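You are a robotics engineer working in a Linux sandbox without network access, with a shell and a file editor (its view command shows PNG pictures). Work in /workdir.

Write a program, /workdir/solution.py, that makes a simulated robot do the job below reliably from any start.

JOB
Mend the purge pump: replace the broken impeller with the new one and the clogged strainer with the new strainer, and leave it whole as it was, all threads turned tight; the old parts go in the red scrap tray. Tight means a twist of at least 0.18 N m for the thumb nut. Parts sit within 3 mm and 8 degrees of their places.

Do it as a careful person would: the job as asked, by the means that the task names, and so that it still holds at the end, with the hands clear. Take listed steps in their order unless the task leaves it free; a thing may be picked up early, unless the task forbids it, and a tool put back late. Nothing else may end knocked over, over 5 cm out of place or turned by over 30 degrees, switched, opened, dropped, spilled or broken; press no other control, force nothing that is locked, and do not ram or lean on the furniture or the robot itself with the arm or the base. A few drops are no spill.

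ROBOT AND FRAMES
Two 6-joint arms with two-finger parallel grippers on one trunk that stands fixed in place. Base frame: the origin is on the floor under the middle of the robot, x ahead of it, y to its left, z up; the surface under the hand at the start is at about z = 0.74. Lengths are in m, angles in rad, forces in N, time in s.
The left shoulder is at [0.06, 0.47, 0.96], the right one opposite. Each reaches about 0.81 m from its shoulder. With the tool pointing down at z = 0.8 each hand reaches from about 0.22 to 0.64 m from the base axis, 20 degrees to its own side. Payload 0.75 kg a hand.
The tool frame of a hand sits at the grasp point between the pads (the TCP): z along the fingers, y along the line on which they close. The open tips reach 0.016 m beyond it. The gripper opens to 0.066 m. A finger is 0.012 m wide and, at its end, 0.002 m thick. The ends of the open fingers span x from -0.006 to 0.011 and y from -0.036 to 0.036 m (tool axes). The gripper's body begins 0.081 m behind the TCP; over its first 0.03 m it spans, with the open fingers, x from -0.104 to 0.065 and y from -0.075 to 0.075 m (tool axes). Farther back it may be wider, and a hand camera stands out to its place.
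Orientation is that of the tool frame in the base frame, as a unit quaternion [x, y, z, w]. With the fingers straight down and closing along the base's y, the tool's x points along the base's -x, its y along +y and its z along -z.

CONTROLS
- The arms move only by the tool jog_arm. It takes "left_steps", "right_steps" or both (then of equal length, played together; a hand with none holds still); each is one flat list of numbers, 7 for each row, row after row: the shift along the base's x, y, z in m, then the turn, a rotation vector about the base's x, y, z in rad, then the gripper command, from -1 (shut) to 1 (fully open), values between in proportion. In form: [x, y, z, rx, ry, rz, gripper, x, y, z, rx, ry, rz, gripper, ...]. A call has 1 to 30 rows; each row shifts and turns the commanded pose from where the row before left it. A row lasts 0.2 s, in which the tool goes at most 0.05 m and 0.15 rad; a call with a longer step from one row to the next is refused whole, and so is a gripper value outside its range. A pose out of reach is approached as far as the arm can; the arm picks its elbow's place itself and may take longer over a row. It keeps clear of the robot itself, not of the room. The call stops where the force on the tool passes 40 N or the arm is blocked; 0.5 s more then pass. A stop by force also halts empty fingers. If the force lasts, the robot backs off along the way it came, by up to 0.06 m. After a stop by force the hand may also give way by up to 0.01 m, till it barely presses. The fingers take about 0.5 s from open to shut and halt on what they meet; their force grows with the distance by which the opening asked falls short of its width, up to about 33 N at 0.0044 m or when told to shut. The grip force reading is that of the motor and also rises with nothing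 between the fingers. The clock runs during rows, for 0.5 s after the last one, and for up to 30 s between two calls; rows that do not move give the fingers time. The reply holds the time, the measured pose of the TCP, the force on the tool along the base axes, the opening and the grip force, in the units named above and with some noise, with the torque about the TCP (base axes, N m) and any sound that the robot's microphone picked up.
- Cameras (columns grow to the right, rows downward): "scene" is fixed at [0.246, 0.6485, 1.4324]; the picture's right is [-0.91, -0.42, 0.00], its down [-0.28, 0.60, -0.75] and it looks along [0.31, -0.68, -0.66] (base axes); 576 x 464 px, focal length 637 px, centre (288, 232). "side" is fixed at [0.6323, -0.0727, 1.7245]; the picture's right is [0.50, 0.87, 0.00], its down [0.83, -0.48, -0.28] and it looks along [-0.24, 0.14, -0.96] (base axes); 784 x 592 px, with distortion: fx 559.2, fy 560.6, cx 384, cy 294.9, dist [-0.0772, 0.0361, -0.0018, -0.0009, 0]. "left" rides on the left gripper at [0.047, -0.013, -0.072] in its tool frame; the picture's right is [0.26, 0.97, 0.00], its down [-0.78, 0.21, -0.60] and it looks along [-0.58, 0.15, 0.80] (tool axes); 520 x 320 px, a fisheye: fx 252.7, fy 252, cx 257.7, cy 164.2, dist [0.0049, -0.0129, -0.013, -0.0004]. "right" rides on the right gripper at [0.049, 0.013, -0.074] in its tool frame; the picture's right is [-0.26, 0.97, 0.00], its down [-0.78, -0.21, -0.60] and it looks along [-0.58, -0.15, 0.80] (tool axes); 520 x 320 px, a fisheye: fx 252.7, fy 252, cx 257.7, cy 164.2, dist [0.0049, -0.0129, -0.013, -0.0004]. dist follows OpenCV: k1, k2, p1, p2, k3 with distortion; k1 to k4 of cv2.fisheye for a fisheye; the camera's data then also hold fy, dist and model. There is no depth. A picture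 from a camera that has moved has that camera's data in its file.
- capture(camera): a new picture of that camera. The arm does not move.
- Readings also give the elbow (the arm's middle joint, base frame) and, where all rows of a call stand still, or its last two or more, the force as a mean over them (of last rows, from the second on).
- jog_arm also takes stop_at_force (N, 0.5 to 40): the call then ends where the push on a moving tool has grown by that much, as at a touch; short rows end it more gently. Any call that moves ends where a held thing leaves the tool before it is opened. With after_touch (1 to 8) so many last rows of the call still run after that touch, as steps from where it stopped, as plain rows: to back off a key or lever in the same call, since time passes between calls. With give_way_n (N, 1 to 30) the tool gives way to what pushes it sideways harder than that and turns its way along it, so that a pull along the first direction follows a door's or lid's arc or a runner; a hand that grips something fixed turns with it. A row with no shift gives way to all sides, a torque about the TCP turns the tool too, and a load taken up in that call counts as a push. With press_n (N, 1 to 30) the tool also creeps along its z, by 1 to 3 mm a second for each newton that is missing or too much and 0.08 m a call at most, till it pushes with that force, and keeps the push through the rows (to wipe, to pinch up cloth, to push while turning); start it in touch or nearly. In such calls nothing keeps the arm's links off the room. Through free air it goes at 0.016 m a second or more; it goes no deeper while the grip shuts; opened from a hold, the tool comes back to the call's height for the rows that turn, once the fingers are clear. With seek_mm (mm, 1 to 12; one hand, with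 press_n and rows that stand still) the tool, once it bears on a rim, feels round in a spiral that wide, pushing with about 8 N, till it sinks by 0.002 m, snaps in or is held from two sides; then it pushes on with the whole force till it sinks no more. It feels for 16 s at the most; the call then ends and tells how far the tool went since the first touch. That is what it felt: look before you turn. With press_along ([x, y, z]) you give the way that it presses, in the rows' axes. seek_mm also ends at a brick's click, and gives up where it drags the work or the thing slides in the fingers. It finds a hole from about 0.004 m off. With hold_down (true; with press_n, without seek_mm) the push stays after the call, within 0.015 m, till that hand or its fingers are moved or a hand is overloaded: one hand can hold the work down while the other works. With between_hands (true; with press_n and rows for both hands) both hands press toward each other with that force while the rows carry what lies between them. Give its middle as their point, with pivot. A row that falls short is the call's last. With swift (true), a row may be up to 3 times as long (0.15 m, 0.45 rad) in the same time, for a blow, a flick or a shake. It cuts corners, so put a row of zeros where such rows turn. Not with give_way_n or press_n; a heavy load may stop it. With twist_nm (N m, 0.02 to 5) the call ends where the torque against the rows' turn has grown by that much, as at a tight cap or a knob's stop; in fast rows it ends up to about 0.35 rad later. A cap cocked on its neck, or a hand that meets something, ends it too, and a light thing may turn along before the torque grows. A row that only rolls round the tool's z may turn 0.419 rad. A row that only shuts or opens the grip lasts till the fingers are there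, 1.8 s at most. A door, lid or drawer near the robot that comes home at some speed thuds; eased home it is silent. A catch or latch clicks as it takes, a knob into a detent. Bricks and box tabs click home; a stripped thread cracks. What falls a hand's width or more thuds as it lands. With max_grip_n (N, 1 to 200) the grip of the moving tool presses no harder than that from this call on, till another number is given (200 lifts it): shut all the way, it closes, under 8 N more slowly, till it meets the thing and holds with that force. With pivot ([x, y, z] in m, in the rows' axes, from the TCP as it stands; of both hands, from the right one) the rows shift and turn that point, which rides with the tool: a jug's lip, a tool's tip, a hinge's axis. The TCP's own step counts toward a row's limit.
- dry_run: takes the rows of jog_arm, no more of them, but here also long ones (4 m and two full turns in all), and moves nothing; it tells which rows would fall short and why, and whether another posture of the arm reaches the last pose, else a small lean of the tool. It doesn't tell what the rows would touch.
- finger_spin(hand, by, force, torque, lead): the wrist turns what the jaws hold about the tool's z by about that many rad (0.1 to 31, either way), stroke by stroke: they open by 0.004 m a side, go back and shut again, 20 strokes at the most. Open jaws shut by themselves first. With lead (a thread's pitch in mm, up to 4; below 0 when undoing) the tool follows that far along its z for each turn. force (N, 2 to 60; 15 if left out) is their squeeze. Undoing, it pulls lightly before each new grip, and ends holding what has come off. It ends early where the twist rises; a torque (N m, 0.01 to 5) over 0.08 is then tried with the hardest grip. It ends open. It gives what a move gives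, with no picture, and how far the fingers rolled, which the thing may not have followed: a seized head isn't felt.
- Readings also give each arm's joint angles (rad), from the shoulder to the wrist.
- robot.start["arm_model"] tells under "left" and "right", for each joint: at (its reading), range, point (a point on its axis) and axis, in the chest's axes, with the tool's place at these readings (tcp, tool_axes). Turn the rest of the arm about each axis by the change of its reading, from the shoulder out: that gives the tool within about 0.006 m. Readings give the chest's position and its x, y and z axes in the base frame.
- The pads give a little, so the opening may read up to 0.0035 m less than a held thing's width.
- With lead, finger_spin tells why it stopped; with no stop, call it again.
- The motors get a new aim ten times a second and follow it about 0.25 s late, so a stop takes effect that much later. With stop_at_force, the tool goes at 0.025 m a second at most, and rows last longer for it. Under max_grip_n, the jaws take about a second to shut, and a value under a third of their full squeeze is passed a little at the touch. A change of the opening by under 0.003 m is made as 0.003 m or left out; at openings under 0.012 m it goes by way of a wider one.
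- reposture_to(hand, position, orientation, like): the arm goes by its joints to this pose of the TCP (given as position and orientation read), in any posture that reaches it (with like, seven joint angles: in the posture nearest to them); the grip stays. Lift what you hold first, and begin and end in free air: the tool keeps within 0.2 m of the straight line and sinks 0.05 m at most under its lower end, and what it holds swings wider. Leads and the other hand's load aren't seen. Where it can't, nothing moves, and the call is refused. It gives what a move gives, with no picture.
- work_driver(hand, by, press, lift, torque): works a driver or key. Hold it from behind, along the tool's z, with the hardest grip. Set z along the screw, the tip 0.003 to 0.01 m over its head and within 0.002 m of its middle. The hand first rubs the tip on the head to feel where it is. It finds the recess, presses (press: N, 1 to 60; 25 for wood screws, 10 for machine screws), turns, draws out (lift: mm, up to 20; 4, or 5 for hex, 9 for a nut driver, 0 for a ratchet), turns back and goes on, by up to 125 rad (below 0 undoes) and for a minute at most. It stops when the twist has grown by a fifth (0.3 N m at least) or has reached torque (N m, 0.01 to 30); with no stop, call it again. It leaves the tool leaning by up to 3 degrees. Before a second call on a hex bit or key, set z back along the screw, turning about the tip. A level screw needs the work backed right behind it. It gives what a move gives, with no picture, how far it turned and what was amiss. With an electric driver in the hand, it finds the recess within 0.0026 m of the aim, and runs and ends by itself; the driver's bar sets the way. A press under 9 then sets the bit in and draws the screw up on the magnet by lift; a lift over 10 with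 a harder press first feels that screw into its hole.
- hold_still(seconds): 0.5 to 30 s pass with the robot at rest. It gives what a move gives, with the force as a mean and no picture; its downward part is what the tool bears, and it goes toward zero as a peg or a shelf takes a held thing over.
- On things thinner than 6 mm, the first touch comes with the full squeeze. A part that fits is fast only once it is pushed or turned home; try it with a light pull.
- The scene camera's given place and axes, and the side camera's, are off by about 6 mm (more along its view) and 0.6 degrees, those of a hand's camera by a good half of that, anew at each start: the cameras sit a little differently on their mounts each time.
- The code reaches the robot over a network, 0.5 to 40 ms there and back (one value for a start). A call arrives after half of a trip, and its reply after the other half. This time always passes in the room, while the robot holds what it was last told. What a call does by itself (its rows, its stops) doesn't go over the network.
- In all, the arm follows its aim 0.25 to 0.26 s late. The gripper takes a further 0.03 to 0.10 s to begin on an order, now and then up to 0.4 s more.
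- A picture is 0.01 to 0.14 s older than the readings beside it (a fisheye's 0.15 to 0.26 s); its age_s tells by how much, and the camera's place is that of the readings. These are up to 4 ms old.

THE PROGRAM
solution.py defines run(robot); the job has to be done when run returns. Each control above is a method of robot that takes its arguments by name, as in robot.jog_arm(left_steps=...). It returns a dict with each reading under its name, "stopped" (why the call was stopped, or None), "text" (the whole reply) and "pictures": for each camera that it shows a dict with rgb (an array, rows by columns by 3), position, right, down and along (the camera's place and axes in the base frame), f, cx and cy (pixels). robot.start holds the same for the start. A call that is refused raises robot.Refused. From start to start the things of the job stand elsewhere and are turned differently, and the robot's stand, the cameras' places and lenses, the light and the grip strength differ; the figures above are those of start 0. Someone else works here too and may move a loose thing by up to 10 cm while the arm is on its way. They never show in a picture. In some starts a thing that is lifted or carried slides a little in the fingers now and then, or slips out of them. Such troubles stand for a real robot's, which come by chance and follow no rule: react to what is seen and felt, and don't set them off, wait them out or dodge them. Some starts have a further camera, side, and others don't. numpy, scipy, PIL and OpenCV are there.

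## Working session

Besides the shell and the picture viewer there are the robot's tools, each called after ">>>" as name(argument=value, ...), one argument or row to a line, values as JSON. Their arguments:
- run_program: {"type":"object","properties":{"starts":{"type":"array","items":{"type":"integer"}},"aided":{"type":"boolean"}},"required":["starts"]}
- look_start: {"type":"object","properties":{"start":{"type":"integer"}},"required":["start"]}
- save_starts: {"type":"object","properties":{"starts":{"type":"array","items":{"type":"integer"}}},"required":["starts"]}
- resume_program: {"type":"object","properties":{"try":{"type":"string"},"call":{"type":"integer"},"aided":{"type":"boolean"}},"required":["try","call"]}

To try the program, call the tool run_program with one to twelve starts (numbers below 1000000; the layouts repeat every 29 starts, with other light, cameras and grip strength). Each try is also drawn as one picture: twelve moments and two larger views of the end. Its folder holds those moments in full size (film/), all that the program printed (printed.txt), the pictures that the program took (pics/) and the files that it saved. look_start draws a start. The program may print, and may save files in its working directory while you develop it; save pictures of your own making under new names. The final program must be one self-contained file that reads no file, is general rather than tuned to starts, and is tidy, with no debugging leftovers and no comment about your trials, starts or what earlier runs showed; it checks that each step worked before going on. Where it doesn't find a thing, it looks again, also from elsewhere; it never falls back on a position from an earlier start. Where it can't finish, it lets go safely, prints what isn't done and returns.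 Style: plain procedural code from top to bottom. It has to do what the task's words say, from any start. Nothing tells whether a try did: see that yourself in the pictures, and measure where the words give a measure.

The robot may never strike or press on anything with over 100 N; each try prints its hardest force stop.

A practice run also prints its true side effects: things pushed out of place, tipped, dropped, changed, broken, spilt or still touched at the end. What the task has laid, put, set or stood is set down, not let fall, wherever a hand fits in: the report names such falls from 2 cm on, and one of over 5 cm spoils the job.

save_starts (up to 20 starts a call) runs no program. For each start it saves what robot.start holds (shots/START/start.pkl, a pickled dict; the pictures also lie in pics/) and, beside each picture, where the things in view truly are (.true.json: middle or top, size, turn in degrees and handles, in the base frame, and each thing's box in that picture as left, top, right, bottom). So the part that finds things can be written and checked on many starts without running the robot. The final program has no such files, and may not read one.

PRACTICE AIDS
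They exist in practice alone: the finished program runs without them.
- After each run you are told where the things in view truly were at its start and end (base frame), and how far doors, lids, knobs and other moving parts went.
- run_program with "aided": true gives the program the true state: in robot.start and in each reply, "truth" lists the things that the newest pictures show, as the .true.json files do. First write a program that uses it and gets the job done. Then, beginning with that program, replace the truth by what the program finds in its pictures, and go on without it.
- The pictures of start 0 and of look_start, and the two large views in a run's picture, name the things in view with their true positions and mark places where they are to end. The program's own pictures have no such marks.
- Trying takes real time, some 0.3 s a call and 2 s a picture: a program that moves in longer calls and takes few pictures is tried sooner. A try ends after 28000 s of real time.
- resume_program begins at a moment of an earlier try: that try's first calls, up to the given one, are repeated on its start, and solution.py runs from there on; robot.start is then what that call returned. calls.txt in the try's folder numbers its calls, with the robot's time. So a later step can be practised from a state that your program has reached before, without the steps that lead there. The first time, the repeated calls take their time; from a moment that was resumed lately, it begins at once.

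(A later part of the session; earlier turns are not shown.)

```bash
cd /workdir && cat src/b_vision.py
```

```text
# ---------------------------------------------------------------- cameras

def pixels(picture, points):
    """Where points, given in a hand camera's frame, lie in its picture."""
    radius = np.hypot(points[..., 0], points[..., 1]) + 1e-12
    angle = np.arctan2(radius, points[..., 2])
    k1, k2, k3, k4 = picture["dist"]
    a2 = np.minimum(angle * angle, 1.7)
    scale = angle * (1 + a2 * (k1 + a2 * (k2 + a2 * (k3 + a2 * k4)))) / radius
    return np.stack([picture["cx"] + picture["f"] * points[..., 0] * scale,
                     picture["cy"] + picture["fy"] * points[..., 1] * scale], -1)


def sample(image, spots):
    spots = spots.astype(np.float32)
    return cv2.remap(image, spots[..., 0], spots[..., 1], cv2.INTER_LINEAR,
                     borderMode=cv2.BORDER_REPLICATE)


def view_of(picture):
    """A picture with its brightness and warmth, and the pixels that count."""
    soft = cv2.GaussianBlur(picture["rgb"].astype(np.float32), (0, 0), 0.7)
    clear = np.zeros(soft.shape[:2], np.uint8)
    clear[2:-2, 2:-2] = 1
    rows, columns = np.indices(clear.shape)
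    clear[np.hypot(columns - picture["cx"], rows - picture["cy"]) > 1.037 * picture["f"]] = 0
    return SimpleNamespace(picture=picture, clear=clear, rgb=soft,
                           tones=np.dstack([soft.mean(2), soft[..., 0] - soft[..., 2]]))


def without(view, frame, hulls):
    """The view, less what these convex hulls cover of it."""
    covered = np.zeros_like(view.clear)
    for hull in hulls:
        points = apply(inv(view.pose) @ frame, hull)
        if points[:, 2].min() > 0:
            corners = np.round(pixels(view.picture, points)).astype(np.int32)
            cv2.fillConvexPoly(covered, cv2.convexHull(corners), 1)
    covered = cv2.dilate(covered, np.ones((7, 7), np.uint8))
    return SimpleNamespace(**{**vars(view), "clear": view.clear * (1 - covered)})


def snap(hand):
    view = view_of(job.robot.capture(camera=hand)["pictures"][hand])
    view.pose, view.wood = tool(hand) @ mount(hand), arms[hand].wood
    return without(view, view.pose @ inv(arms[hand].mount), finger_hulls(width(hand)))


# ---------------------------------------------------------------- shapes

# The ranges of brightness and of warmth; where two do not overlap, their edge has a known sign.
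PAINT = {
    "any": (0, 255, -2, 2), "dark": (0, 39, -2, 2), "well": (0, 49, -2, 2),
    "wood": (90, 255, 0.25, 0.7), "plate": (10, 85, -0.12, 0.1), "steel": (0, 255, -0.1, 0.3),
    "blue": (10, 110, -0.7, -0.13), "deck": (50, 170, -0.7, -0.13), "flank": (10, 49, -0.7, -0.13),
    "grey": (75, 220, -0.25, 0.03), "shade": (30, 74, -0.2, 0.2),
    "brass": (40, 255, 0.1, 2), "knurl": (20, 200, 0.4, 2), "red": (20, 89, 0.8, 2),
    "white": (171, 255, -0.1, 0.2), "ivory": (40, 170, -0.1, 0.6),
    "brown": (40, 89, 0.1, 2), "grime": (20, 89, 0.1, 2),
}


def box(x, y, half_x, half_y, low, high, top="any", side="any", lines="tbv"):
    """An upright solid. The lines that show are those at its top, its bottom, or vertical."""
    return SimpleNamespace(round=False, middle=np.array([x, y]), half=np.array([half_x, half_y]),
                           low=low, high=high, top=top, side=side, lines=lines)


def drum(x, radius, low, high, top="any", side="any", lines="tbv"):
    solid = box(x, 0, radius, radius, low, high, top, side, lines)
    solid.round = True
    return solid


def hole(x, radius, height, paint="dark"):
    return drum(x, radius, height - 0.002, height + 1e-5, paint, paint, "t")


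def underside(radius, paint):
    return drum(0, radius, -1e-7 / radius, 0.001, paint, paint, "b")


def shifted(solids, x, y, z):
    return [SimpleNamespace(**{**vars(solid), "middle": solid.middle + [x, y],
                               "low": solid.low + z, "high": solid.high + z}) for solid in solids]


def impeller_shape(top, side):
    return [drum(0, 0.021, 0, 0.002, top, side, "t"), drum(0, 0.0069, 0, 0.026, top, side, "t"),
            hole(0, 0.0025, 0.026), underside(0.0207, side), underside(0.0025, "dark")]


def strainer_shape(top, side):
    return [drum(0, 0.012, 0, 0.028, top, side)]


NUT = [drum(0, 0.013, 0.0077, 0.0185, "brass", "knurl"), hole(0, 0.0028, 0.0185),
       drum(0, 0.006, 0, 0.0077, "brass", "knurl", "bv"), underside(0.0035, "dark")]
COVER = [box(0, 0, 0.08, 0.027, 0, 0.008, "grey", "shade", "t"),
         drum(-0.022, 0.0133, 0.008, 0.0215, "grey", "shade", "bv"),
         drum(-0.022, 0.0115, 0.008, 0.023, "grey", "shade", "t"),
         drum(0.029, 0.0174, 0.008, 0.0215, "grey", "shade", "bv"),
         drum(0.029, 0.0156, 0.008, 0.023, "grey", "shade", "t"),
         box(0, 0, 0.0797, 0.0267, -1e-5, 0.001, "grey", "grey", "b")]
TRAY = [box(0, 0, 0.065, 0.055, 0, 0.025, "red", "red", "tb")]
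TRAY_WALLS = [box(0.063 * x, 0.053 * y, 0.002 if x else 0.065, 0.002 if y else 0.055, 0, 0.025)
              for x, y in ((-1, 0), (1, 0), (0, -1), (0, 1))]
PUMP_BASE = [box(0, 0, 0.0914, 0.0544, 0.0042, 0.0072, "plate", "plate", "tb"),
             drum(-0.022, 0.024, 0, 0.0455, "any", "any", ""),
             drum(0.028, 0.016, 0, 0.0455, "blue", "blue", ""),
             box(-0.022, 0.04, 0.006, 0.014, 0.05, 0.063, "any", "any", ""),
             box(0.022, 0.04, 0.006, 0.014, 0.05, 0.063, "any", "any", ""),
             drum(-STUD, 0.0026, 0.066, 0.088, "steel", "steel", ""),
             drum(STUD, 0.0026, 0.066, 0.088, "steel", "steel", "")]
PUMP_SHUT = [box(0, 0, 0.0795, 0.0284, 0.0455, 0.069, "blue", "blue", "bv")]
PUMP_OPEN = [box(0, 0, 0.0795, 0.0286, 0.046, 0.066, "deck", "flank"),
             hole(-0.0215, 0.0225, 0.066, "well"), hole(0.029, 0.013, 0.066, "well")]


def pump_shape():
    """The pump with the parts that are on it now."""
    solids = PUMP_BASE + (PUMP_SHUT if job.cover.where == "pump" else PUMP_OPEN)
    for part in job.parts:
        if part.where == "pump":
            solids = solids + shifted(part.shape, *np.add(part.seat, [*part.aside, part.rise]))
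    return solids


def hulls_of(solids):
    """Convex pieces, short enough to stay convex in a fisheye's picture."""
    hulls, angles = [], np.linspace(0, 2 * np.pi, 24, endpoint=False)
    for solid in solids:
        rings = [np.c_[np.cos(angles), np.sin(angles)]] if solid.round else [
            [(x + dx, y) for dx in (0, 0.25) for y in (-1, -0.5, 0, 0.5, 1)] for x in np.arange(-1, 1, 0.25)]
        hulls += [[(*spot, z) for spot in solid.middle + solid.half * ring
                   for z in (solid.low, solid.high)] for ring in rings]
    return hulls


def middle_of(solids):
    return np.array([*solids[0].middle, max(solid.high for solid in solids) / 2])


def lowest(solids, frame):
    return apply(frame, np.vstack(hulls_of(solids)))[:, 2].min()


def finger_hulls(opening):
    blade = [(0.008, 0, 0.016), (0.008, 0.002, 0.016), (-0.0014, 0, 0.016), (-0.026, 0.0066, -0.052),
             (0.018, 0.023, -0.033), (0.018, 0.005, -0.033), (0.01, 0.007, -0.066),
             (-0.02, 0.007, -0.066)]
    knuckle = [(0.0175 + 0.0085 * np.cos(angle), y, -0.044 + 0.0085 * np.sin(angle))
               for angle in np.linspace(-1, 2, 8) for y in (0.0055, 0.0265)]
    knuckle += [(0.022, 0.007, -0.07), (0.022, 0.03, -0.07), (-0.02, 0.007, -0.066)]
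    return [(np.array(hull) + [0, opening / 2, 0]) * [1, side, 1]
            for side in (-1, 1) for hull in (blade, knuckle)]


def finger_edges(hand, opening):
    points, ways, signs = [], [], []
    for side in (-1, 1):
        lines = [((0.0086, 0.0023, 0.0154), (0.0149, 0.0152, -0.0145), 20, -1)]
        if side == SIDE[hand] or opening > 0.045:
            lines += [((-0.0016, 0.0001, 0.0142), (-0.0226, 0.006, -0.0452), 24, 1),
                      ((0.006, 0, 0.016), (0.001, 0, 0.016), 5, 1)]
        for start, end, count, dark in lines:
            line = (np.linspace(start, end, count) + [0, opening / 2, 0]) * [1, side, 1]
            points += list(line)
            ways += [(line[1] - line[0]) / norm(line[1] - line[0])] * count
            signs += [[dark * side, 0]] * count
    return np.array(points), np.array(ways), np.array(signs)


def distance(solids, frame, points):
    """How far each point is from the nearest of the solids."""
    points, nearest = apply(inv(frame), points), np.inf
    for solid in solids:
        offset = np.abs(points[..., :2] - solid.middle)
        across = (np.maximum(norm(offset, axis=-1) - solid.half[0], 0) if solid.round
                  else norm(np.maximum(offset - solid.half, 0), axis=-1))
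        nearest = np.minimum(nearest, np.hypot(across, np.maximum(points[..., 2] - solid.high, 0)))
    return nearest


def cast(solids, eye, points, ground, shrink=0.0):
    """Where the rays from the eye through the points first meet a solid, and the paint there."""
    rays = points - eye
    rays[np.abs(rays) < 1e-9] = 1e-9
    flat = rays[:, :2]
    nearest = np.full(len(points), np.inf)
    paint = np.tile(np.array(PAINT[ground], float), (len(points), 1))
    for solid in solids:
        start, half = eye[:2] - solid.middle, solid.half - shrink
        lids = np.sort((np.array([solid.low, solid.high - shrink]) - eye[2]) / rays[:, 2:], 1)
        if solid.round:
            length = (flat ** 2).sum(1)
            middle = -(flat @ start) / length
            chord = middle ** 2 - (start @ start - half[0] ** 2) / length
            chord = np.sign(chord) * np.sqrt(np.abs(chord))
            near, far = middle - chord, middle + chord
        else:
            walls = np.sort([(-half - start) / flat, (half - start) / flat], 0)
            near, far = walls[0].max(1), walls[1].min(1)
        enter = np.maximum(near, lids[:, 0])
        hit = (enter > 0) & (enter < np.minimum(far, lids[:, 1])) & (enter < nearest)
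        nearest[hit] = enter[hit]
        paint[hit] = np.where((near > lids[:, 0])[hit, None], PAINT[solid.side], PAINT[solid.top])
    return nearest, paint


def wire(solids, eye):
    """Points along the solids' lines, and the way that each line runs there."""
    points, ways, straight = [], [], []
    for solid in solids:
        heights = [z for z, key in ((solid.high, "t"), (solid.low, "b")) if key in solid.lines]
        if solid.round:
            radius, towards = solid.half[0], eye[:2] - solid.middle
            angles = np.linspace(0, 2 * np.pi, min(60, int(3200 * radius) + 6), endpoint=False)
            ring = np.c_[np.cos(angles), np.sin(angles), 0 * angles]
            for z in heights:
                points.append([*solid.middle, z] + radius * ring)
                ways.append(np.cross([0, 0, 1], ring))
            spread = np.arccos(min(1, radius / norm(towards)))
            angles = np.arctan2(towards[1], towards[0]) + np.array([-spread, spread])
            posts = solid.middle + radius * np.c_[np.cos(angles), np.sin(angles)]
        else:
            posts = solid.middle + solid.half * [(-1, -1), (1, -1), (1, 1), (-1, 1)]
            straight += [((*posts[k - 1], z), (*posts[k], z)) for z in heights for k in range(4)]
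        if "v" in solid.lines:
            straight += [((*post, solid.low), (*post, solid.high)) for post in posts]
    for start, end in np.array(straight):
        count = int(np.clip(norm(end - start) / 0.0025, 2, 60))
        points.append(start + (end - start) * (np.arange(count)[:, None] + 0.5) / count)
        ways.append(np.tile((end - start) / norm(end - start), (count, 1)))
    return np.vstack(points), np.vstack(ways)


def outline(solids, ground="wood"):
    """A function that gives the edges which an eye sees: their points, ways and signs."""
    def edges(eye):
        points, ways = wire(solids, eye)
        across, far = np.cross(points - eye, ways), norm(points - eye, axis=1)
        size = norm(across, axis=1) + 1e-12
        across *= (0.0005 * far / size)[:, None]
        one = cast(solids, eye, points - across, ground)[1]
        other = cast(solids, eye, points + across, ground)[1]
        signs = 1.0 * (other[:, ::2] > one[:, 1::2]) - (one[:, ::2] > other[:, 1::2])
        seen = cast(solids, eye, points, ground, 1e-4)[0] > 0.999
        seen &= (size > 0.25 * far) & (one != other).any(1)
        return points[seen], ways[seen], signs[seen]
    return edges


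# ---------------------------------------------------------------- fitting outlines to pictures
# A thing's pose in the camera is sought as outer @ nudge(change) @ inner,
# where doubt tells how large each of the six parts of the change may be.

def trace(view, frame, points, ways):
    """The edge points in the picture, their normals, and which of them are in sight."""
    spots = pixels(view.picture, apply(frame, points))
    along = pixels(view.picture, apply(frame, points + 1e-4 * ways)) - spots
    along /= norm(along, axis=1)[:, None] + 1e-12
    column, row = np.clip(np.round(spots).astype(int), 0, np.array(view.clear.shape[::-1]) - 1).T
    return spots, np.c_[-along[:, 1], along[:, 0]], view.clear[row, column] > 0


def crossings(view, spots, normals, signs, span):
    """The three strongest edges across each spot: how far off they are, and how sure."""
    offsets = np.arange(-span - 1, span + 1.01, 0.5)
    lines = spots[:, None] + offsets[:, None] * normals[:, None]
    along = normals[:, None, ::-1] * [1, -1]
    tones = sum(sample(view.tones, lines + k * along) for k in (-1.5, 0, 1.5)) / 3
    slope = tones[:, 2:] - tones[:, :-2]
    mean = cv2.blur(tones, (17, 1), borderType=cv2.BORDER_REPLICATE)[:, 1:-1] + [30, 0]
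    slope[..., 1] -= slope[..., 0] * mean[..., 1] / mean[..., 0]
    slope = slope / mean[..., :1]
    slope = np.where(signs[:, None] != 0, slope * signs[:, None], 0.8 * np.abs(slope))
    strength = np.maximum(slope.sum(-1), 0)
    before, here, after = strength[:, :-2], strength[:, 1:-1], strength[:, 2:]
    peaks = np.where((here > before) & (here >= after), here, 0)
    places = offsets[2:-2] + 0.25 * (before - after) / np.minimum(before - 2 * here + after, -1e-9)
    best = np.argsort(-peaks, axis=1)[:, :3]
    peaks = np.take_along_axis(peaks, best, 1)
    trust = peaks ** 2 / (peaks ** 2 + 0.025 ** 2) * np.sqrt(peaks / (peaks[:, :1] + 1e-9))
    return np.take_along_axis(places, best, 1), trust


def refine(view, edges, outer, inner, doubt, change, spans=(6, 3, 2.5)):
    """Draw the outline onto the nearest edges. The score is the share of it that lies on one."""
    for span in spans:
        frame = outer @ nudge(change) @ inner
        points, ways, signs = edges(inv(frame)[:3, 3])
        spots, normals, seen = trace(view, frame, points, ways)
        if seen.sum() < 12:
            return SimpleNamespace(change=change, score=0.0, weight=np.zeros(0))
        points, spots, normals = points[seen], spots[seen], normals[seen]
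        places, trust = crossings(view, spots, normals, signs[seen], span)

        def moved(change):
            now = pixels(view.picture, apply(outer @ nudge(change) @ inner, points))
            return ((now - spots) * normals).sum(1)

        slopes = np.array([moved(change + 1e-5 * unit) / 1e-5 for unit in np.eye(6)]).T * doubt
        for blur in np.geomspace(0.6 * span, max(0.8, 0.2 * span), 6):
            misses = places - moved(change)[:, None]
            weights = trust / (1 + (misses / blur) ** 2) ** 2
            best = np.arange(len(points)), weights.argmax(1)
            pull = slopes.T * weights[best] / (2 * blur) ** 2
            change = change + doubt * np.linalg.solve(pull @ slopes + np.eye(6),
                                                      pull @ misses[best] - change / doubt)
    return SimpleNamespace(change=change, score=weights[best].mean(), weight=weights[best],
                           points=points, normals=normals,
                           hits=spots + normals * places[best][:, None])


def guesses(view, edges, outer, inner, doubt, knee=0.06):
    """The four likeliest changes, out of many that are tried on an ever sharper picture."""
    random = np.random.default_rng(0)
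    points, ways, signs = edges(inv(outer @ inner)[:3, 3])
    if len(points) == 0:
        return np.zeros((1, 6))
    normals, seen = trace(view, outer @ inner, points, ways)[1:]
    some = np.argsort(random.random(len(points)) - 0.3 * seen)[:140]
    points, normals, signs = apply(inner, points[some]), np.float32(normals[some]), signs[some]
    light = view.tones[..., 0] + 30
    tones = cv2.GaussianBlur(np.dstack([np.log(light), view.tones[..., 1] / light]), (0, 0), 0.8)
    slopes = np.dstack(np.gradient(tones, axis=(1, 0))) * view.clear[..., None]
    changes = np.vstack([np.zeros(6), random.normal(size=(6000, 6)) * doubt])
    for blur, spread in ((4, 0.2), (2.5, 0.09), (1.5, 0)):
        field = cv2.GaussianBlur(slopes, (0, 0), blur) * (2.5 * blur) * view.clear[..., None]
        turns = outer[:3, :3] @ Rotation.from_rotvec(changes[:, 3:]).as_matrix()
        placed = points @ turns.transpose(0, 2, 1) + apply(outer, changes[:, :3])[:, None]
        spots = pixels(view.picture, np.float32(placed))
        slope = sample(field, spots)
        slope = slope[..., :2] * normals[:, :1] + slope[..., 2:] * normals[:, 1:]
        power = np.maximum(np.where(signs != 0, slope * signs, 0.5 * np.abs(slope)).sum(-1), 0) ** 2
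        scores = (power / (power + knee ** 2)).mean(1) - 0.002 * ((changes / doubt) ** 2).sum(1)
        best = []
        for index in np.argsort(-scores)[:600]:
            if not best or np.abs(spots[best] - spots[index]).mean((1, 2)).min() > 0.8 * blur:
                best.append(index)
            if len(best) == 20:
                break
        scatter = random.normal(size=(100, len(best), 6)) * doubt * spread
        scatter[0] = 0
        changes = (changes[best] + scatter).reshape(-1, 6)
    return changes[:4]


def locate(view, solids, guess, doubt, pivot=None, ground="wood"):
    """Where the view shows the solids, near a guessed pose, and the score of the fit."""
    pivot = guess if pivot is None else pivot
    problem = view, outline(solids, ground), inv(view.pose) @ pivot, inv(pivot) @ guess, np.array(doubt)
    fits = [refine(*problem, change) for change in guesses(*problem)]
    best = max(fits, key=lambda fit: fit.score * fit.weight.sum())
    return pivot @ nudge(best.change) @ inv(pivot) @ guess, best.score


def calibrate(hand):
    """Over the bare board: find the camera's true place on the hand, and the board's colour."""
    doubt = np.array([0.002, 0.002, 0.0045, 0.005, 0.005, 0.005])
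    inner, change, fits = inv(arms[hand].mount), None, []
    for opening in (OPEN, 0.02):
        send(hand, [opening])
        view = view_of(job.robot.capture(camera=hand)["pictures"][hand])
        problem = view, lambda eye: finger_edges(hand, width(hand)), np.eye(4), inner
        if change is None:
            change = guesses(*problem, 1.4 * doubt, knee=0.5)[0]
        fits.append(refine(*problem, 4 * doubt, change, (4, 3, 3)))
        change = fits[-1].change
        if fits[-1].score < 0.5:
            raise Trouble(f"the {hand} camera does not show the fingers clearly")

    def misses(change):
        return np.hstack([change / doubt] + [
            ((pixels(view.picture, apply(nudge(change) @ inner, fit.points)) - fit.hits)
             * fit.normals).sum(1) * np.sqrt(fit.weight) / 0.4 for fit in fits])

    arms[hand].mount = inv(nudge(least_squares(misses, change, x_scale=doubt).x) @ inner)
    arms[hand].wood = np.median(view.rgb[20:110, 170:350], axis=(0, 1))
    arms[hand].calibrated = True
```

```bash
cd /workdir && cat src/c_look.py src/d_survey.py
```

```text
# ---------------------------------------------------------------- measuring from close by

# Green, red over green, and green over blue: their ranges as logarithms, relative to the board.
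TINTS = {"brass": ((-3, -0.3, 0.12), (1, 0.35, 2)), "brown": ((-3, -0.08, -0.1), (0, 0.25, 0.35)),
         "white": ((-1, -0.22, -0.35), (1, 0, -0.08)), "grey": ((-1, -0.25, -0.37), (1, -0.05, -0.15))}


def look(hand):
    """A view less the fingers and what they hold; this also measures how that sits in them."""
    arm, view, frame = arms[hand], snap(hand), tool(hand)
    part = arm.held
    if not part:
        return view
    if not grips(part):
        raise Trouble(f"the {part.name} is no longer between the fingers")
    doubt, guess, best = np.array([0.0025, 0.0004, 0.0025, 0.02, 0.05, 0.03]), frame @ arm.hold, 0.3
    for doubt in (doubt, doubt * [2.5, 1, 2.5, 1, 4, 1]):
        found, score = locate(view, part.shape, guess, doubt, frame @ level(0, 0, 0.013), "any")
        if score > best:
            arm.hold, best = inv(frame) @ found, score + 0.1
        if score > 0.5:
            break
    return without(view, frame @ arm.hold, hulls_of(part.shape))


def grips(part):
    return abs(width(part.hand) - part.width) < 0.003


def flat(doubt):
    """The doubts about the pose of a thing that stands on the board."""
    return [doubt, doubt, 0.0005 + 0.25 * doubt, 0.005, 0.005, 8 * doubt]


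def see_loose(hand, thing, doubt):
    """The pose of a thing on the board as the hand sees it now."""
    found, score = locate(look(hand), thing.shape, thing.pose, flat(doubt))
    if score < 0.4:
        thing.where = "lost"
        raise Trouble(f"the {thing.name} does not show where it was")
    thing.pose = level(*found[:3, 3], yaw_of(found))
    return thing.pose


def see_fallen(part, doubt):
    """The pose of a part that lies anyhow, as its hand sees it now."""
    tilt = 0.1 if doubt > 0.005 else 0.01
    doubts = [doubt] * 3 + [tilt, tilt, 1e-6 if part.shape[0].round else tilt]
    pivot = part.pose @ level(*middle_of(part.shape))
    part.pose, score = locate(look(part.hand), part.shape, part.pose, doubts, pivot, "any")
    if score < 0.3:
        raise Trouble(f"the {part.name} does not show where it lay")
    return part.pose


def tinted(view, part, frame):
    """Whether the view shows the part's own colour where it would lie."""
    points, (low, high) = np.vstack(hulls_of(part.shape[:1])), TINTS[part.shape[0].top]
    points = points.mean(0) + (points - points.mean(0)) * np.reshape([0.3, 0.55, 0.8], (3, 1, 1))
    spots = pixels(view.picture, apply(inv(view.pose) @ frame, points))
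    red, green, blue = np.log((sample(view.rgb, spots) + 8) / (view.wood + 8)).T
    tint = np.transpose([green, red - green, green - blue])
    return np.mean(((tint > low) & (tint < high)).all(-1) * sample(view.clear, spots)) > 0.45


def see_pump(hand, doubt=0.004):
    """The pump's pose as the hand sees it now. This also teaches the arm's errors."""
    view, frame = look(hand), tool(hand)
    for doubt in (doubt, 0.012):
        found, score = locate(view, pump_shape(), pump(), [doubt] * 3 + [5 * doubt] * 3, frame)
        if score > 0.45:
            break
        pump_may_have_moved(0.01)
    if score < (0.35 if arms[hand].held else 0.45):
        job.pump_known = False
        raise Trouble("the pump does not show where it was")
    first, slopes = 12 * HANDS.index(hand), np.zeros((6, 27))
    slopes[:, first:first + 6] = true_forward(hand, joints(hand))[1]
    slopes[:, first + 6:first + 12] = np.kron(np.eye(2), frame[:3, :3])
    slopes[[0, 1, 5], [24, 25, 26]] = -1
    slopes[:3, 26] = np.cross(frame[:3, 3] - pump()[:3, 3], [0, 0, 1])
    pump_may_have_moved(0.0005)
    learn(slopes, gap(pump() @ inv(found) @ frame, frame), [0.0006] * 3 + [0.003] * 3)
    correction = tool(hand) @ mount(hand) @ inv(view.pose)
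    if arms[hand].held:
        arms[hand].hold = inv(tool(hand)) @ correction @ frame @ arms[hand].hold
    view.pose, job.view = correction @ view.pose, view
    return correction @ found


def pump_may_have_moved(by=0.003):
    job.doubt[24:, 24:] += np.diag([by, by, 6 * by]) ** 2


def seat_of(part, pump_pose, height=None):
    return pump_pose @ level(part.seat[0], 0, part.seat[2] + part.rise if height is None else height)


def see_nut(nut):
    """The pump's pose, and how high the nut stands over the cover."""
    pump_may_have_moved()
    found = see_pump(nut.hand, 0.003)
    doubt = [1e-4, 1e-4, 0.002, 0.002, 0.002, 1e-6]
    frame = locate(job.view, NUT, seat_of(nut, found), doubt, ground="any")[0]
    return found, (inv(found) @ frame)[2, 3] - nut.seat[2]


def loose_things():
    return [thing for thing in job.parts + [job.tray] if thing.where in ("board", "tray")]


# ---------------------------------------------------------------- searching

# What a thing looks like from afar: a patch, and the mix of colours in which it stands out.
PALE, DARK, WARM, NOT_RED = (-0.5, 0, 1), (0.3, 0, -1), (1, 0, -0.7), (-0.7, 0.7, 0)
PATCHES = {"pump and its shadow": (box(0, 0, 0.09, 0.054, 0, 0.025), (-0.55, -0.45, 0)),
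           "pump": (box(0, 0, 0.09, 0.054, 0, 0.025), (-1, 0, 0.7)),
           "scrap tray": (box(0, 0, 0.063, 0.053, 0, 0.016), (1, -1, 0)),
           "cover": (COVER[0], (-1, 0, 1)),
           "left nut": (NUT[0], DARK),
           "right nut": (NUT[0], DARK),
           "broken impeller": (drum(0, 0.02, 0, 0.007), DARK),
           "clogged strainer": (drum(0, 0.012, 0, 0.02), DARK),
           "new impeller": (drum(0, 0.02, 0, 0.007), (-0.9, 0, 1)),
           "new strainer": (drum(0, 0.012, 0, 0.02), PALE)}


def lattice(low_x, high_x, half_y, step):
    x, y = np.meshgrid(np.arange(low_x, high_x + 1e-6, step), np.arange(-half_y, half_y + 1e-6, step))
    return np.dstack([x, y, 0 * x])


TABLE = lattice(0.1, 0.76, 0.57, 0.003) + [0, 0, BOARD]


def from_above(views, height, mix):
    """One map of the table out of the views, by how it differs from the board, and what they see."""
    tone = seen = 0
    for view in views:
        spots = pixels(view.picture, apply(inv(view.pose), TABLE + [0, 0, height]))
        clear = sample(view.clear, spots)
        tone = tone + clear * (np.log((sample(view.rgb, spots) + 8) / (view.wood + 8)) @ mix)
        seen = seen + clear
    return tone / np.maximum(seen, 1), seen > 0


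def mean_over(maps, patch, yaw, near, far):
    """The mean of the maps over a band round the patch, for each place that it may have."""
    half = 0.003 * np.ceil((norm(patch.half) + far) / 0.003)
    away = distance([patch], level(0, 0, 0, yaw), lattice(-half, half, half, 0.003))
    band = (away >= near) & (away <= far)
    return cv2.filter2D(np.float32(maps), -1, band / band.sum(), borderType=cv2.BORDER_CONSTANT)


def best_pose(scores, yaws):
    turn, *place = np.unravel_index(np.argmax(scores), np.shape(scores))
    return level(*TABLE[tuple(place)], yaws[turn]), np.max(scores)


def standing_out(views, patch, mix, yaws, area):
    """How much the patch stands out from a plain surround, at each yaw and each place."""
    tone, seen = from_above(views, patch.high, mix)
    maps, scores = np.dstack([tone ** 0, tone, tone ** 2]) * (seen & area)[..., None], []
    for yaw in yaws:
        inner, outer = mean_over(maps, patch, yaw, 0, 0), mean_over(maps, patch, yaw, 0.007, 0.018)
        share = np.minimum(inner[..., 0], 1.5 * outer[..., 0])
        inner, outer = (means / np.maximum(means[..., :1], 0.05) for means in (inner, outer))
        spread = np.sqrt(np.maximum(outer[..., 2] - outer[..., 1] ** 2, 0))
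        scores.append(share * np.maximum(inner[..., 1] - outer[..., 1] - 0.5 * spread, 0))
    return np.array(scores)


def spot(views, patch, mix, area):
    """The likeliest pose of a patch within an area of the table, and its score."""
    if patch.round:
        scores = sum(standing_out([view], patch, mix, [0], area) ** 3 for view in views)
        return best_pose(np.cbrt(scores), [0])
    yaws = np.linspace(-np.pi, 0, 32)[1:]
    return best_pose(standing_out(views, patch, mix, yaws, area), yaws)


def look_around():
    """Views of the whole board from both hands, from another height each time."""
    job.rounds += 1
    height, views = 1.03 - 0.025 * (job.rounds % 4), []
    for hand in working_first():
        for x, y in ((0.24, 0.24), (0.33, 0.07), (0.45, 0.22)):
            travel(hand, tips_at([x, y * SIDE[hand], height], 0), opening=OPEN)
            views.append(look(hand))
    return views


def look_down_on(hand, frame):
    travel(hand, frame @ tips_at([-0.04 * SIDE[hand], -0.03, 0.155], np.pi / 2), opening=OPEN)


def find_pump():
    """Find the pump from afar, make sure of it from close by, and measure it with each hand."""
    views = look_around()
    area = np.all([reach(hand, TABLE) < 0.9 for hand in HANDS], 0) & (abs(TABLE[..., 0] - 0.43) < 0.21)
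    for _ in range(3):
        away = norm(TABLE - spot(views, *PATCHES["pump and its shadow"], area)[0][:3, 3], axis=-1)
        guess = spot(views, *PATCHES["pump"], away < 0.18)[0]
        area &= away > 0.1
        hand = min(HANDS, key=lambda hand: reach(hand, guess[:3, 3]))
        look_down_on(hand, guess)
        view, found = look(hand), guess
        for doubt in (0.012, 0.005):
            found, score = locate(view, pump_shape(), found, [doubt] * 3 + [5 * doubt] * 3, tool(hand))
        if score > 0.47:
            break
    else:
        raise Trouble("the pump does not show on the table")
    job.state[24:] = found[0, 3], found[1, 3], yaw_of(found)
    pump_may_have_moved(0.03)
    for hand in working_first():
        if not arms[hand].calibrated:
            aside = SIDE[hand] * (0.19 - 0.02 * job.rounds)
            travel(hand, tips_at([0.38, pump()[1, 3] + aside, BOARD + 0.155], 0))
            calibrate(hand)
        look_down_on(hand, pump())
        see_pump(hand, 0.011)
    job.pump_known = True


def find_board(views):
    """Lay the board's outline where its colour ends."""
    tone, seen = from_above(views, 0, (1, 0, -1))
    wood = seen * (0.5 - np.minimum(np.abs(tone) / 0.3, 1))
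    core, yaws = box(0, 0, *(BOARD_HALF - 0.015), 0, 0), -np.pi / 2 + np.linspace(-0.3, 0.3, 21)
    scores = [mean_over(wood, core, yaw, 1e-6, 0.015) - mean_over(wood, core, yaw, 0.015, 0.03)
              for yaw in yaws]
    job.board, score = best_pose(scores * (norm(TABLE - pump()[:3, 3], axis=-1) < 0.25), yaws)
    if score < 0.15:
        raise Trouble("the board's edges do not show")


def floors_for(thing):
    """What a thing may lie on, from the top down, with the colours in which it stands out there."""
    floors = [(box(0, 0, *BOARD_HALF, 0, 0), job.board, 0.0, PATCHES[thing.name][1]),
              (box(0, 0, *BOARD_HALF + 0.1, 0, 0), job.board, -0.009, WARM)]
    if thing.where == "fallen":
        floors[:0] = [(PUMP_SHUT[0], pump(), 0.074 if job.cover.where == "pump" else 0.066, WARM),
                      (PUMP_BASE[0], pump(), 0.007, WARM), (TRAY[0], job.tray.pose, 0.004, NOT_RED)]
    return floors


def likely_places(thing, views):
    """Where the views show something of the thing's size and colour, the likeliest first."""
    known = [(pump_shape(), pump())] + [(loose.shape, loose.pose) for loose in loose_things()]
    places, taken = [], np.zeros(TABLE.shape[:2], bool)
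    for floor, frame, height, mix in floors_for(thing):
        area, bare = (distance([floor], frame, TABLE) == 0) & ~taken, views
        taken |= area
        for solids, at in known:
            hulls = hulls_of([solid for solid in solids if solid is not floor and solid.high > height + 0.003])
            bare = [without(view, at, hulls) for view in bare]
        for _ in range(2):
            guess, score = spot(bare, *shifted(PATCHES[thing.name][:1], 0, 0, height), mix, area)
            area &= norm(TABLE - guess[:3, 3], axis=-1) > 0.025
            places.append((score, raised(guess, height)))
    if thing is job.cover:      # on the pump it has no surround to stand out from
        places.append((0.1, raised(pump(), 0.072)))
    return [guess for score, guess in sorted(places, key=lambda place: -place[0]) if score >= 0.1]


def resting_poses(thing, place):
    """The ways in which a thing may lie with its middle over a place."""
    for tilt in thing.rests if thing.where == "fallen" else [0]:
        count = (10 if 0 < tilt < 3 else 1) if thing.shape[0].round else 2
        for turn in np.arange(count) * 2 * np.pi / count:
            frame = pose(rot([0, 0, turn]) @ rot([tilt, 0, 0]), 0) @ level(*-middle_of(thing.shape))
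            yield place @ raised(frame, -lowest(thing.shape, frame))


def recognise(view, thing, place):
    """The pose near a place in which most of the thing's outline shows, and the score of the fit."""
    ground = "wood" if place[2, 3] == BOARD else "any"
    loose = 0.03 if ground == "wood" else 0.15
    doubt = [0.008, 0.008, 0.002 + 0.03 * loose, loose, loose, 0.25] if thing.where == "fallen" else flat(0.009)

    def evidence(fit):
        eye = (inv(fit[0]) @ view.pose)[:3, 3]
        return fit[1] * len(outline(thing.shape, ground)(eye)[0]) ** 0.7

    return max((locate(view, thing.shape, frame, doubt, raised(place, 0.01), ground)
                for frame in resting_poses(thing, place)), key=evidence)


def search(thing, views):
    """Go to the likely places till a close look shows the thing; give back its pose."""
    for place in likely_places(thing, views):
        at = place[:3, 3]
        hand = min(HANDS, key=lambda hand: reach(hand, at))
        if reach(hand, at) > 0.76 or at[0] < 0.22:
            continue
        yaw = outward(hand, at)
        travel(hand, tips_at(at, yaw, 0.6 * lean_for(hand, at, yaw)) @ level(0.02, 0, -0.125), OPEN)
        view = look(hand)
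        found, score = recognise(view, thing, place)
        if score > 0.43 and (thing.where == "lost" or tinted(view, thing, found)):
            thing.hand = thing.hand or hand
            return found
    if thing.hand and thing is not job.tray:
        thing.where = "fallen"
    raise Trouble(f"the {thing.name} is not to be seen")
```

```bash
cd /workdir && cat src/e_skills.py
```

```text
# ---------------------------------------------------------------- choosing grasps and places

def room_at(points, skip):
    """How far each point is from the nearest thing on the board, but for one."""
    room = distance(pump_shape(), pump(), points)
    for thing in loose_things():
        if thing is not skip:
            room = np.minimum(room, distance(thing.shape, thing.pose, points))
    return np.minimum(room, distance(TRAY_WALLS, job.tray.pose, points))


def hand_points(opening):
    """Points on the fingers and on the gripper's body, in the tool's frame."""
    body = lattice(-0.104, 0.065, 0.075, 0.01875)
    points = [*body.reshape(-1, 3) - [0, 0, 0.075], *body[::3, ::2].reshape(-1, 3) - [0, 0, 0.125]]
    for back in np.linspace(0, 0.06, 7):
        points += [(x, side * (opening / 2 + 0.002 + 0.43 * back), TIP - back)
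                   for x in (0.008 + 0.25 * back, -0.002 - 0.35 * back) for side in (-1, 1)]
    return np.array(points)


def footprint(solids):
    return np.vstack(hulls_of(solids[:1]))[::2] * [1, 1, 0]


def inside_board(points):
    return (BOARD_HALF - np.abs(apply(inv(job.board), points)[..., :2])).min(-1)


def board_places(hand):
    places = apply(job.board, lattice(-BOARD_HALF[0], *BOARD_HALF, 0.01).reshape(-1, 3))
    return places[(np.abs(reach(hand, places) - 0.42) < 0.13) & (places[:, 0] > 0.28)]


def lengthwise(hand):
    """The yaw that points from this hand's end of the pump to its middle."""
    return yaw_of(pump()) + np.pi * (hand == "right")


def yaw_on_pump(part):
    """The yaw at which the fingers have room beside the part in its seat."""
    if part.kind == "cover":
        return yaw_of(pump()) + np.pi / 2
    if part.kind == "nut":
        return lengthwise(part.hand) + STROKE / 2
    if part.kind == "end":
        return lengthwise(part.hand)
    return outward(part.hand, apply(pump(), part.seat))


def lean_on_pump(part):
    return 0 if part.kind == "nut" else lean_for(part.hand, apply(pump(), part.seat), yaw_on_pump(part))


def grasp(part, frame, yaw, lean):
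    return tips_at(apply(frame, [0, 0, part.grip]), yaw, lean, part.inset)


def carrying(part, frame, yaw):
    """The tool's pose that puts the held part at a frame. A round part may take any yaw."""
    hold = arms[part.hand].hold
    if part.kind != "cover":
        frame = level(*frame[:3, 3], yaw - yaw_of(inv(hold)))
    return frame @ inv(hold)


def free_spot(part, leans=None):
    """A pose on the bare board for the part, with room for the leaning hand and for the cover."""
    hand, best, leans = part.hand, -np.inf, leans or [lean_on_pump(part)]
    places = board_places(hand)
    spare = np.full(len(places), np.inf)
    if part.kind == "nut" and job.cover.where == "pump":
        spare = distance(job.cover.shape, free_spot(job.cover), places) - 0.03
    for yaw in -SIDE[hand] * np.arange(-0.5, 1.8, 0.26):
        frame = level(0, 0, 0, yaw - np.pi / 2)
        foot = places[:, None] + apply(frame, footprint(part.shape))
        grasps = [grasp(part, frame, yaw, lean) for lean in leans]
        fingers = np.vstack([apply(each, hand_points(part.opening)) for each in grasps])
        room = np.min([inside_board(foot).min(1) + part.overhang, room_at(foot, part).min(1),
                       room_at(places[:, None] + fingers, part).min(1) + 0.01, spare], 0)
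        merit = np.minimum(room, 0.05) - 0.05 * np.abs(reach(hand, places) - 0.44)
        merit -= 0.002 * abs(yaw + 0.6 * SIDE[hand]) + (room < 0.002)
        merit -= 0.2 * np.maximum(reach((part.owner or part).hand, places) - 0.55, 0)
        for lean, each in zip(leans, grasps):
            wrists = places + apply(each, [0, 0, -WRIST])
            merit -= abs(lean) * np.maximum(np.abs(reach(hand, wrists) - 0.43) - 0.08, 0)
        if merit.max() > best:
            best, choice = merit.max(), level(*places[merit.argmax()]) @ frame
    if best < -0.5:
        raise Trouble(f"there is no room on the board for the {part.name}")
    return choice


# ---------------------------------------------------------------- taking and placing

def short_of(goal, height):
    """The pose from which the open fingers slide down to the goal."""
    return level(*height * ([0, 0, 1] - goal[2, 1] * goal[:3, 1])) @ goal


def close_in(part, find, goal_for):
    """Bring the open fingers down round a part, looking on the way; give back its pose."""
    hand, above = part.hand, max(solid.high for solid in part.shape) - part.grip + 0.01
    move(hand, short_of(goal_for(find(0.007)), above + 0.003), opening=part.opening)
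    goal = goal_for(find(0.003))
    settle(hand, short_of(goal, above), across=0.0013, height=0.004)
    creep(hand, goal)
    found = find(0.002)
    settle(hand, goal_for(found), height=0.0015)
    return found


def take_hold(part, found):
    arm = arms[part.hand]
    send(part.hand, [0.0])
    if not grips(part):
        raise Trouble(f"the fingers did not close on the {part.name}")
    arm.hold = inv(tool(part.hand)) @ found
    arm.hold[1, 3] -= apply(arm.hold, [0, 0, part.grip])[1]
    arm.held, part.where = part, "hand"


def let_go(part, where):
    arm = arms[part.hand]
    relax(part.hand)
    frame = tool(part.hand) @ arm.hold
    part.where, part.pose, arm.held = where, level(*frame[:3, 3], yaw_of(frame)), None
    send(part.hand, [part.opening])


def foot(part, frame):
    """Where the foot of the held part is in a frame."""
    return (inv(frame) @ tool(part.hand) @ arms[part.hand].hold)[:3, 3]


def foot_height(part, frame):
    return foot(part, frame)[2]


def reach_on_pump(part, yaw, lean):
    """Bring the fingers round a part that sits on the pump; give back its pose."""
    travel(part.hand, raised(grasp(part, seat_of(part, pump()), yaw, lean), 0.05), opening=OPEN)
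    pump_may_have_moved()
    return close_in(part, lambda doubt: seat_of(part, see_pump(part.hand, doubt)),
                    lambda frame: grasp(part, frame, yaw, lean))


def draw_out(part):
    """Lift the held part out of its seat in short pulls, too weak to lift the pump along."""
    stuck = 0
    while foot_height(part, pump()) < part.entry + 0.004:
        before = foot_height(part, pump())
        creep(part.hand, raised(tool(part.hand), 0.01), speed=0.012)
        stuck += foot_height(part, pump()) < before + 0.003
        if stuck == 2:
            let_go(part, "pump")
            raise Trouble(f"the {part.name} does not come free")
    look(part.hand)


def take_from_board(part, least_lean):
    """Take a part with at least that lean, from a side where there is room."""
    hand, place, choices = part.hand, part.pose[:3, 3], []
    for turn in np.linspace(-1.4, 1.4, 15):
        yaw = yaw_of(part.pose) + np.pi / 2 if part.kind == "cover" else outward(hand, place) + turn
        lean = max(least_lean, lean_for(hand, place, yaw))
        frame = grasp(part, part.pose, yaw, lean)
        room = room_at(apply(frame, hand_points(part.opening)), part).min()
        short = norm(gap(within_reach(hand, frame), frame))
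        choices.append((min(room, 0.015) - 0.004 * abs(turn) - 10 * short, yaw, lean))
    yaw, lean = max(choices)[1:]
    travel(hand, raised(grasp(part, part.pose, yaw, lean), 0.05), opening=part.opening)
    take_hold(part, close_in(part, lambda doubt: see_loose(hand, part, doubt),
                             lambda frame: grasp(part, frame, yaw, lean)))
    creep(hand, raised(tool(hand), 0.012))
    look(hand)


def set_down(part, frame, where):
    """Lower the held part to a frame till it bears there, and let go."""
    hand, yaw = part.hand, yaw_of(frame) + np.pi / 2
    travel(hand, raised(carrying(part, frame, yaw), 0.04))
    look(hand)
    goal = carrying(part, frame, yaw)
    move(hand, raised(goal, 0.008), speed=0.06)
    for _ in range(3):
        creep(hand, raised(tool(hand), -foot_height(part, frame) - 0.002), press=True)
        if foot_height(part, frame) < 0.004:
            let_go(part, where)
            move(hand, raised(tool(hand), 0.03), speed=0.06)
            return
    raise Trouble(f"something is in the way under the {part.name}")


def press_home(part, over):
    """Press the held part down till it sinks no more. Turning helps a nut over its stud's tip."""
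    hand, rest = part.hand, part.seat[2] + part.rise
    for _ in range(8):
        before = foot_height(part, pump())
        creep(hand, over(max(min(before, part.entry) - 0.006, rest - 0.004)), press=True)
        note('press', hand, pump())
        if part.kind == "nut" and foot_height(part, pump()) > rest + 0.002:
            roll = max(arms[hand].aim[5] - 0.6, stroke_ends(hand)[0])
            send(hand, 2 * [rolled(hand, roll)])
            note('twiddle', hand, pump())
        if before - foot_height(part, pump()) < 0.001:
            return


def fit_in(part):
    """Lower the held part into its seat; where it lands on the rim, lift it and aim anew."""
    hand, yaw = part.hand, yaw_on_pump(part)

    def over(height):
        return carrying(part, seat_of(part, found @ aside, height), yaw)

    found, aside = pump(), level(0, 0.04 * (part.kind == "cover"), 0)
    travel(hand, over(0.115))
    pump_may_have_moved()
    found, aside = see_pump(hand, 0.006), np.eye(4)
    move(hand, over(0.115), over(part.entry + 0.008), speed=0.08)
    for x, y in ((0, 0), (0, 0), (0, -1), (1, 0), (-1, 0), (0, 1)):
        found, aside = see_pump(hand, 0.002), level(0.001 * x, 0.001 * y, 0)
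        settle(hand, over(part.entry + 0.005), across=0.0006, yaw=0.006 if part.kind == "cover" else 0.1)
        note('hover', hand, found)
        press_home(part, over)
        found = see_pump(hand, 0.002)
        note('seen', hand, found)
        *offset, height = foot(part, seat_of(part, found))
        if height < 0.003:
            part.aside = np.clip(offset, -part.play, part.play)
            let_go(part, "pump")
            return
        creep(hand, over(part.entry + 0.006))
    set_down(part, free_spot(part), "board")
    raise Trouble(f"the {part.name} does not go into its seat")


# ---------------------------------------------------------------- parts that have fallen

def look_in_seat(part):
    """See whether the part has dropped into its seat."""
    hand, part.rise, part.aside = part.hand, THREAD * (part.kind == "nut"), (0, 0)
    goal = grasp(part, seat_of(part, pump()), yaw_on_pump(part), lean_on_pump(part))
    travel(hand, raised(goal, 0.06), OPEN)
    view, part.where = look(hand), "pump"
    found = locate(view, pump_shape(), pump(), [0.007] * 3 + [0.035] * 3, tool(hand))[0]
    found, score = locate(view, part.shape, seat_of(part, found), [0.0005] * 3 + [0.005] * 3, None, "any")
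    if score < 0.45 or not tinted(view, part, found):
        part.where = "fallen"


def handles(part, hand):
    """Ways to hold a fallen part, as usual or by its widest ring: a stand-in, its yaws and leans."""
    ring, yaws = part.shape[0], np.arange(24) * np.pi / 12
    usual = {**vars(part), "hand": hand, "owner": part, "entry": part.pose[2, 3] - BOARD + 0.015}
    yield SimpleNamespace(**usual, depth=0.0), yaws if ring.round else [np.pi / 2], np.linspace(*LEANS, 10)
    wide = dict(width=2 * ring.half[0] - 0.001, opening=2 * ring.half[0] + 0.013,
                grip=(ring.low + ring.high) / 2, inset=0.003)
    for depth in (0.001, 0.005) if ring.round else ():
        yield SimpleNamespace(**{**usual, **wide}, depth=depth), yaws, np.linspace(-np.pi, np.pi, 65)


def choose_handle(part):
    """The stand-in and grasp that turn the part most nearly upright, where the hand has room."""
    floor, choices = lowest(part.shape, part.pose), []
    floor = floor if floor < BOARD + 0.012 else BOARD
    for hand in HANDS:
        for handle, yaws, leans in handles(part, hand):
            points = hand_points(handle.opening)
            for yaw, lean in ((yaw, lean) for yaw in yaws for lean in leans):
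                local = grasp(handle, np.eye(4), yaw, lean) @ level(0, 0, handle.depth)
                goal = part.pose @ local
                wrist = apply(goal, [0, 0, -WRIST])
                if goal[2, 2] > -0.69 or abs(reach(hand, wrist) - 0.435) > 0.14 or wrist[0] < 0.23:
                    continue
                placed = apply(goal, points)
                room = np.minimum(room_at(placed, job.tray), placed[:, 2] - floor)
                crowded = (np.maximum(1 - room / (0.005 - 0.1 * points[:, 2]), 0) ** 2).sum()
                cost = max(abs(lean - np.clip(lean, *LEANS)), 0.1) + 0.6 * (hand != part.hand)
                cost += 0.5 * crowded + 0.3 * goal[2, 2] + 2 * goal[2, 1] ** 2 + 0.1 * (handle.depth == 0.001)
                if crowded < 4:
                    choices.append((cost, handle, local))
    for cost, handle, local in sorted(choices, key=lambda choice: choice[0]):
        if attainable(handle.hand, part.pose @ local):
            return handle, local
    raise Trouble(f"no hand gets at the {part.name}")


def lay_down(handle):
    """Lay a part that had fallen on a free spot, as nearly upright as the hand can lean."""
    hand, part, hold = handle.hand, handle.owner, arms[handle.hand].hold
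    tilt, lean = min((tilt_of(tips_at(0, 0, lean) @ hold), lean) for lean in np.linspace(*LEANS, 55))
    place = free_spot(handle, LEANS if tilt > 0.3 else [lean, 0])
    goal = grasp(handle, place, yaw_of(place) + np.pi / 2, lean)
    goal = raised(goal, max(BOARD - lowest(part.shape, goal @ hold), 0.004 - handle.grip))
    move(hand, overhead(tool(hand)), speed=0.1)
    move(hand, tips_at(apply(tool(hand), [0, 0, TIP]), yaw_of(tool(hand))))
    travel(hand, raised(goal, 0.015))
    for _ in range(2):
        creep(hand, raised(tool(hand), goal[2, 3] - tool(hand)[2, 3] - 0.001), press=True)
    let_go(handle, "board")
    move(hand, raised(tool(hand), 0.04), speed=0.06)
    if tilt < 0.1 and hand == part.hand:
        part.where, part.pose = "board", handle.pose
        see_loose(hand, part, 0.004)


def stand_up(part):
    handle, local = choose_handle(part)
    travel(handle.hand, short_of(part.pose @ local, 0.03) @ level(0, 0, -0.025), handle.opening)
    take_hold(handle, close_in(handle, lambda doubt: see_fallen(handle, doubt), lambda frame: frame @ local))
    draw_out(handle)
    lay_down(handle)


# ---------------------------------------------------------------- the nuts

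def stroke_ends(hand):
    """The two rolls between which the fingers stay clear of the domes."""
    middle = joints(hand)[5] + wrap(lengthwise(hand) - yaw_of(tool(hand)))
    middle = np.clip(middle, -2.95 + STROKE / 2, 2.95 - STROKE / 2)
    return middle - STROKE / 2, middle + STROKE / 2


def centre_on_nut(nut):
    """Open the fingers and set them true on the nut; give back how high it is seen to stand."""
    hand = nut.hand
    send(hand, [nut.opening] + 2 * [rolled(hand, stroke_ends(hand)[1])])
    found, rise = see_nut(nut)
    note('nut', hand, found, 'rise %.1f seen %.1f' % (nut.rise * 1000, 1000 * rise))
    settle(hand, grasp(nut, seat_of(nut, found), yaw_of(tool(hand)), 0), height=0.002, tries=4)
    return rise


def grip_nut(nut, roll):
    send(nut.hand, [nut.opening, rolled(nut.hand, roll), 0.0])
    if not grips(nut):
        raise Trouble(f"the fingers did not close on the {nut.name}")


def turn_nut(nut, roll):
    """Turn the gripped nut to that roll; give back the torque that it sets against tightening."""
    hand = nut.hand
    nut.rise = np.clip(nut.rise + PITCH * (roll - joints(hand)[5]) / (2 * np.pi), 0, THREAD)
    send(hand, [rolled(hand, roll)], twist_nm=0.8)
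    note('stroke', hand, pump())
    return job.reply[hand + "_ft_torque"][2]


def unscrew(nut):
    reach_on_pump(nut, yaw_on_pump(nut), 0)
    strokes = int(((THREAD - nut.rise) / PITCH + 0.8) * 2 * np.pi / STROKE)
    for left in reversed(range(strokes)):
        low, high = stroke_ends(nut.hand)
        grip_nut(nut, low)
        turn_nut(nut, high)
        if left % 4 == 0:
            centre_on_nut(nut)
    return seat_of(nut, pump())


def screw_down(nut):
    """Run the nut down, and near the cover go by small steps till it has firmly resisted."""
    excess = 0
    for stroke in range(40):
        if stroke % 4 == 0:
            nut.rise = np.clip((nut.rise + centre_on_nut(nut)) / 2, 0, THREAD)
        low, roll = stroke_ends(nut.hand)
        grip_nut(nut, roll)
        step = STROKE if nut.rise > 0.0007 else 0.3
        while roll > low and excess < FIRM:
            roll = max(low, roll - step)
            twist = turn_nut(nut, roll)
            excess += max(0, twist - TWIST)
            step = 0.12 if twist > 0.6 * TWIST else 0.3
        if excess >= FIRM:
            if centre_on_nut(nut) < 0.001:
                nut.rise = 0.0
                return
            break
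    raise Trouble(f"the {nut.name} does not come tight on the cover")


# ---------------------------------------------------------------- shifting the pump

def nut_reach(frame):
    return max(reach(nut.hand, apply(frame, nut.seat)) for nut in job.nuts)


def handy_pose():
    """The nearest pose of the pump in which each hand reaches its nut upright."""
    shifts, best = lattice(-0.1, 0.1, 0.1, 0.005).reshape(-1, 3), np.inf
    for turn in np.arange(-0.7, 0.71, 0.07):
        frame = pump() @ level(0, 0, 0, turn)
        cost = norm(shifts, axis=1) + 0.15 * abs(turn)
        for nut in job.nuts:
            cost += 10 * np.maximum(reach(nut.hand, apply(frame, nut.seat) + shifts) - 0.548, 0)
        for thing in loose_things():
            points = apply(thing.pose, footprint(thing.shape)) - shifts[:, None]
            cost += 15 * np.maximum(0.025 - distance(PUMP_BASE[:1], frame, points).min(1), 0)
        cost -= np.minimum(inside_board(apply(frame, footprint(PUMP_BASE)) + shifts[:, None]).min(1), 0)
        if cost.min() < best:
            best, goal = cost.min(), level(*shifts[cost.argmin()]) @ frame
    return goal


def steady_board(hand, away_from):
    """Press the shut fingers on a bare spot of the board."""
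    places = board_places(hand)
    places = places[(inside_board(places) > 0.025) & (room_at(places, None) > 0.04)]
    place = places[norm(places - away_from, axis=1).argmax()]
    travel(hand, raised(tips_at(place, 0), 0.012), opening=0.001)
    creep(hand, raised(tips_at(place, 0), -0.002), press=True)
    arms[hand].load = -14
    creep(hand, raised(tool(hand), -0.001), press=True)
    note('steady', hand, level(*place))


def shift_pump(goal):
    """Slide the pump by its nearer end, taking some of its weight; the other hand holds the board."""
    end = min(job.ends, key=lambda end: reach(end.hand, apply(pump() + goal, end.seat) / 2))
    hand, yaw = end.hand, yaw_on_pump(end)
    lean = 0.15 + max(lean_for(hand, apply(frame, end.seat), yaw + gap(frame, pump())[5])
                      for frame in (pump(), goal))
    steady_board(other(hand), (pump() + goal)[:3, 3] / 2)
    found = reach_on_pump(end, yaw, lean) @ inv(seat_of(end, np.eye(4)))
    send(hand, [0.0])
    if not grips(end):
        raise Trouble("the fingers did not close on the pump")
    start, hold, path, lag = tool(hand), inv(found) @ tool(hand), [joints(hand)], np.zeros(6)
    change = gap(goal @ hold, start) * [1, 1, 0, 0, 0, 1]
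    length = norm(change[:3]) + 0.05 * abs(change[5])
    arms[hand].load, job.pump_known = 7, False
    for share in np.minimum(np.arange(0.008, length + 0.07, 0.008) / length, 1):
        angles = true_inverse(hand, raised(partway(start, change, share), 0.001), joints(hand))
        path = list(np.linspace(path[-1], angles + lag, 3)[1:])
        follow(hand, path, press=True)
        lag += (angles - joints(hand)) * [0.5, 0, 0, 0.5, 0.5, 0.5]
        rest = change - gap(tool(hand), start)
        note('drag', hand, None, np.round(rest * 1000), job.reply[hand + '_wrist_force'])
        if norm(rest[:2]) + 0.05 * abs(rest[5]) < 0.005:
            break
    arms[hand].load = 0
    relax(hand)
    frame = tool(hand) @ inv(hold)
    job.state[24:] = frame[0, 3], frame[1, 3], yaw_of(frame)
    send(hand, [OPEN])
    move(hand, raised(tool(hand), 0.06), speed=0.06)
    arms[other(hand)].load = 0
    park(other(hand))
    pump_may_have_moved(0.01)
    see_pump(hand, 0.007)
    job.pump_known = True
```

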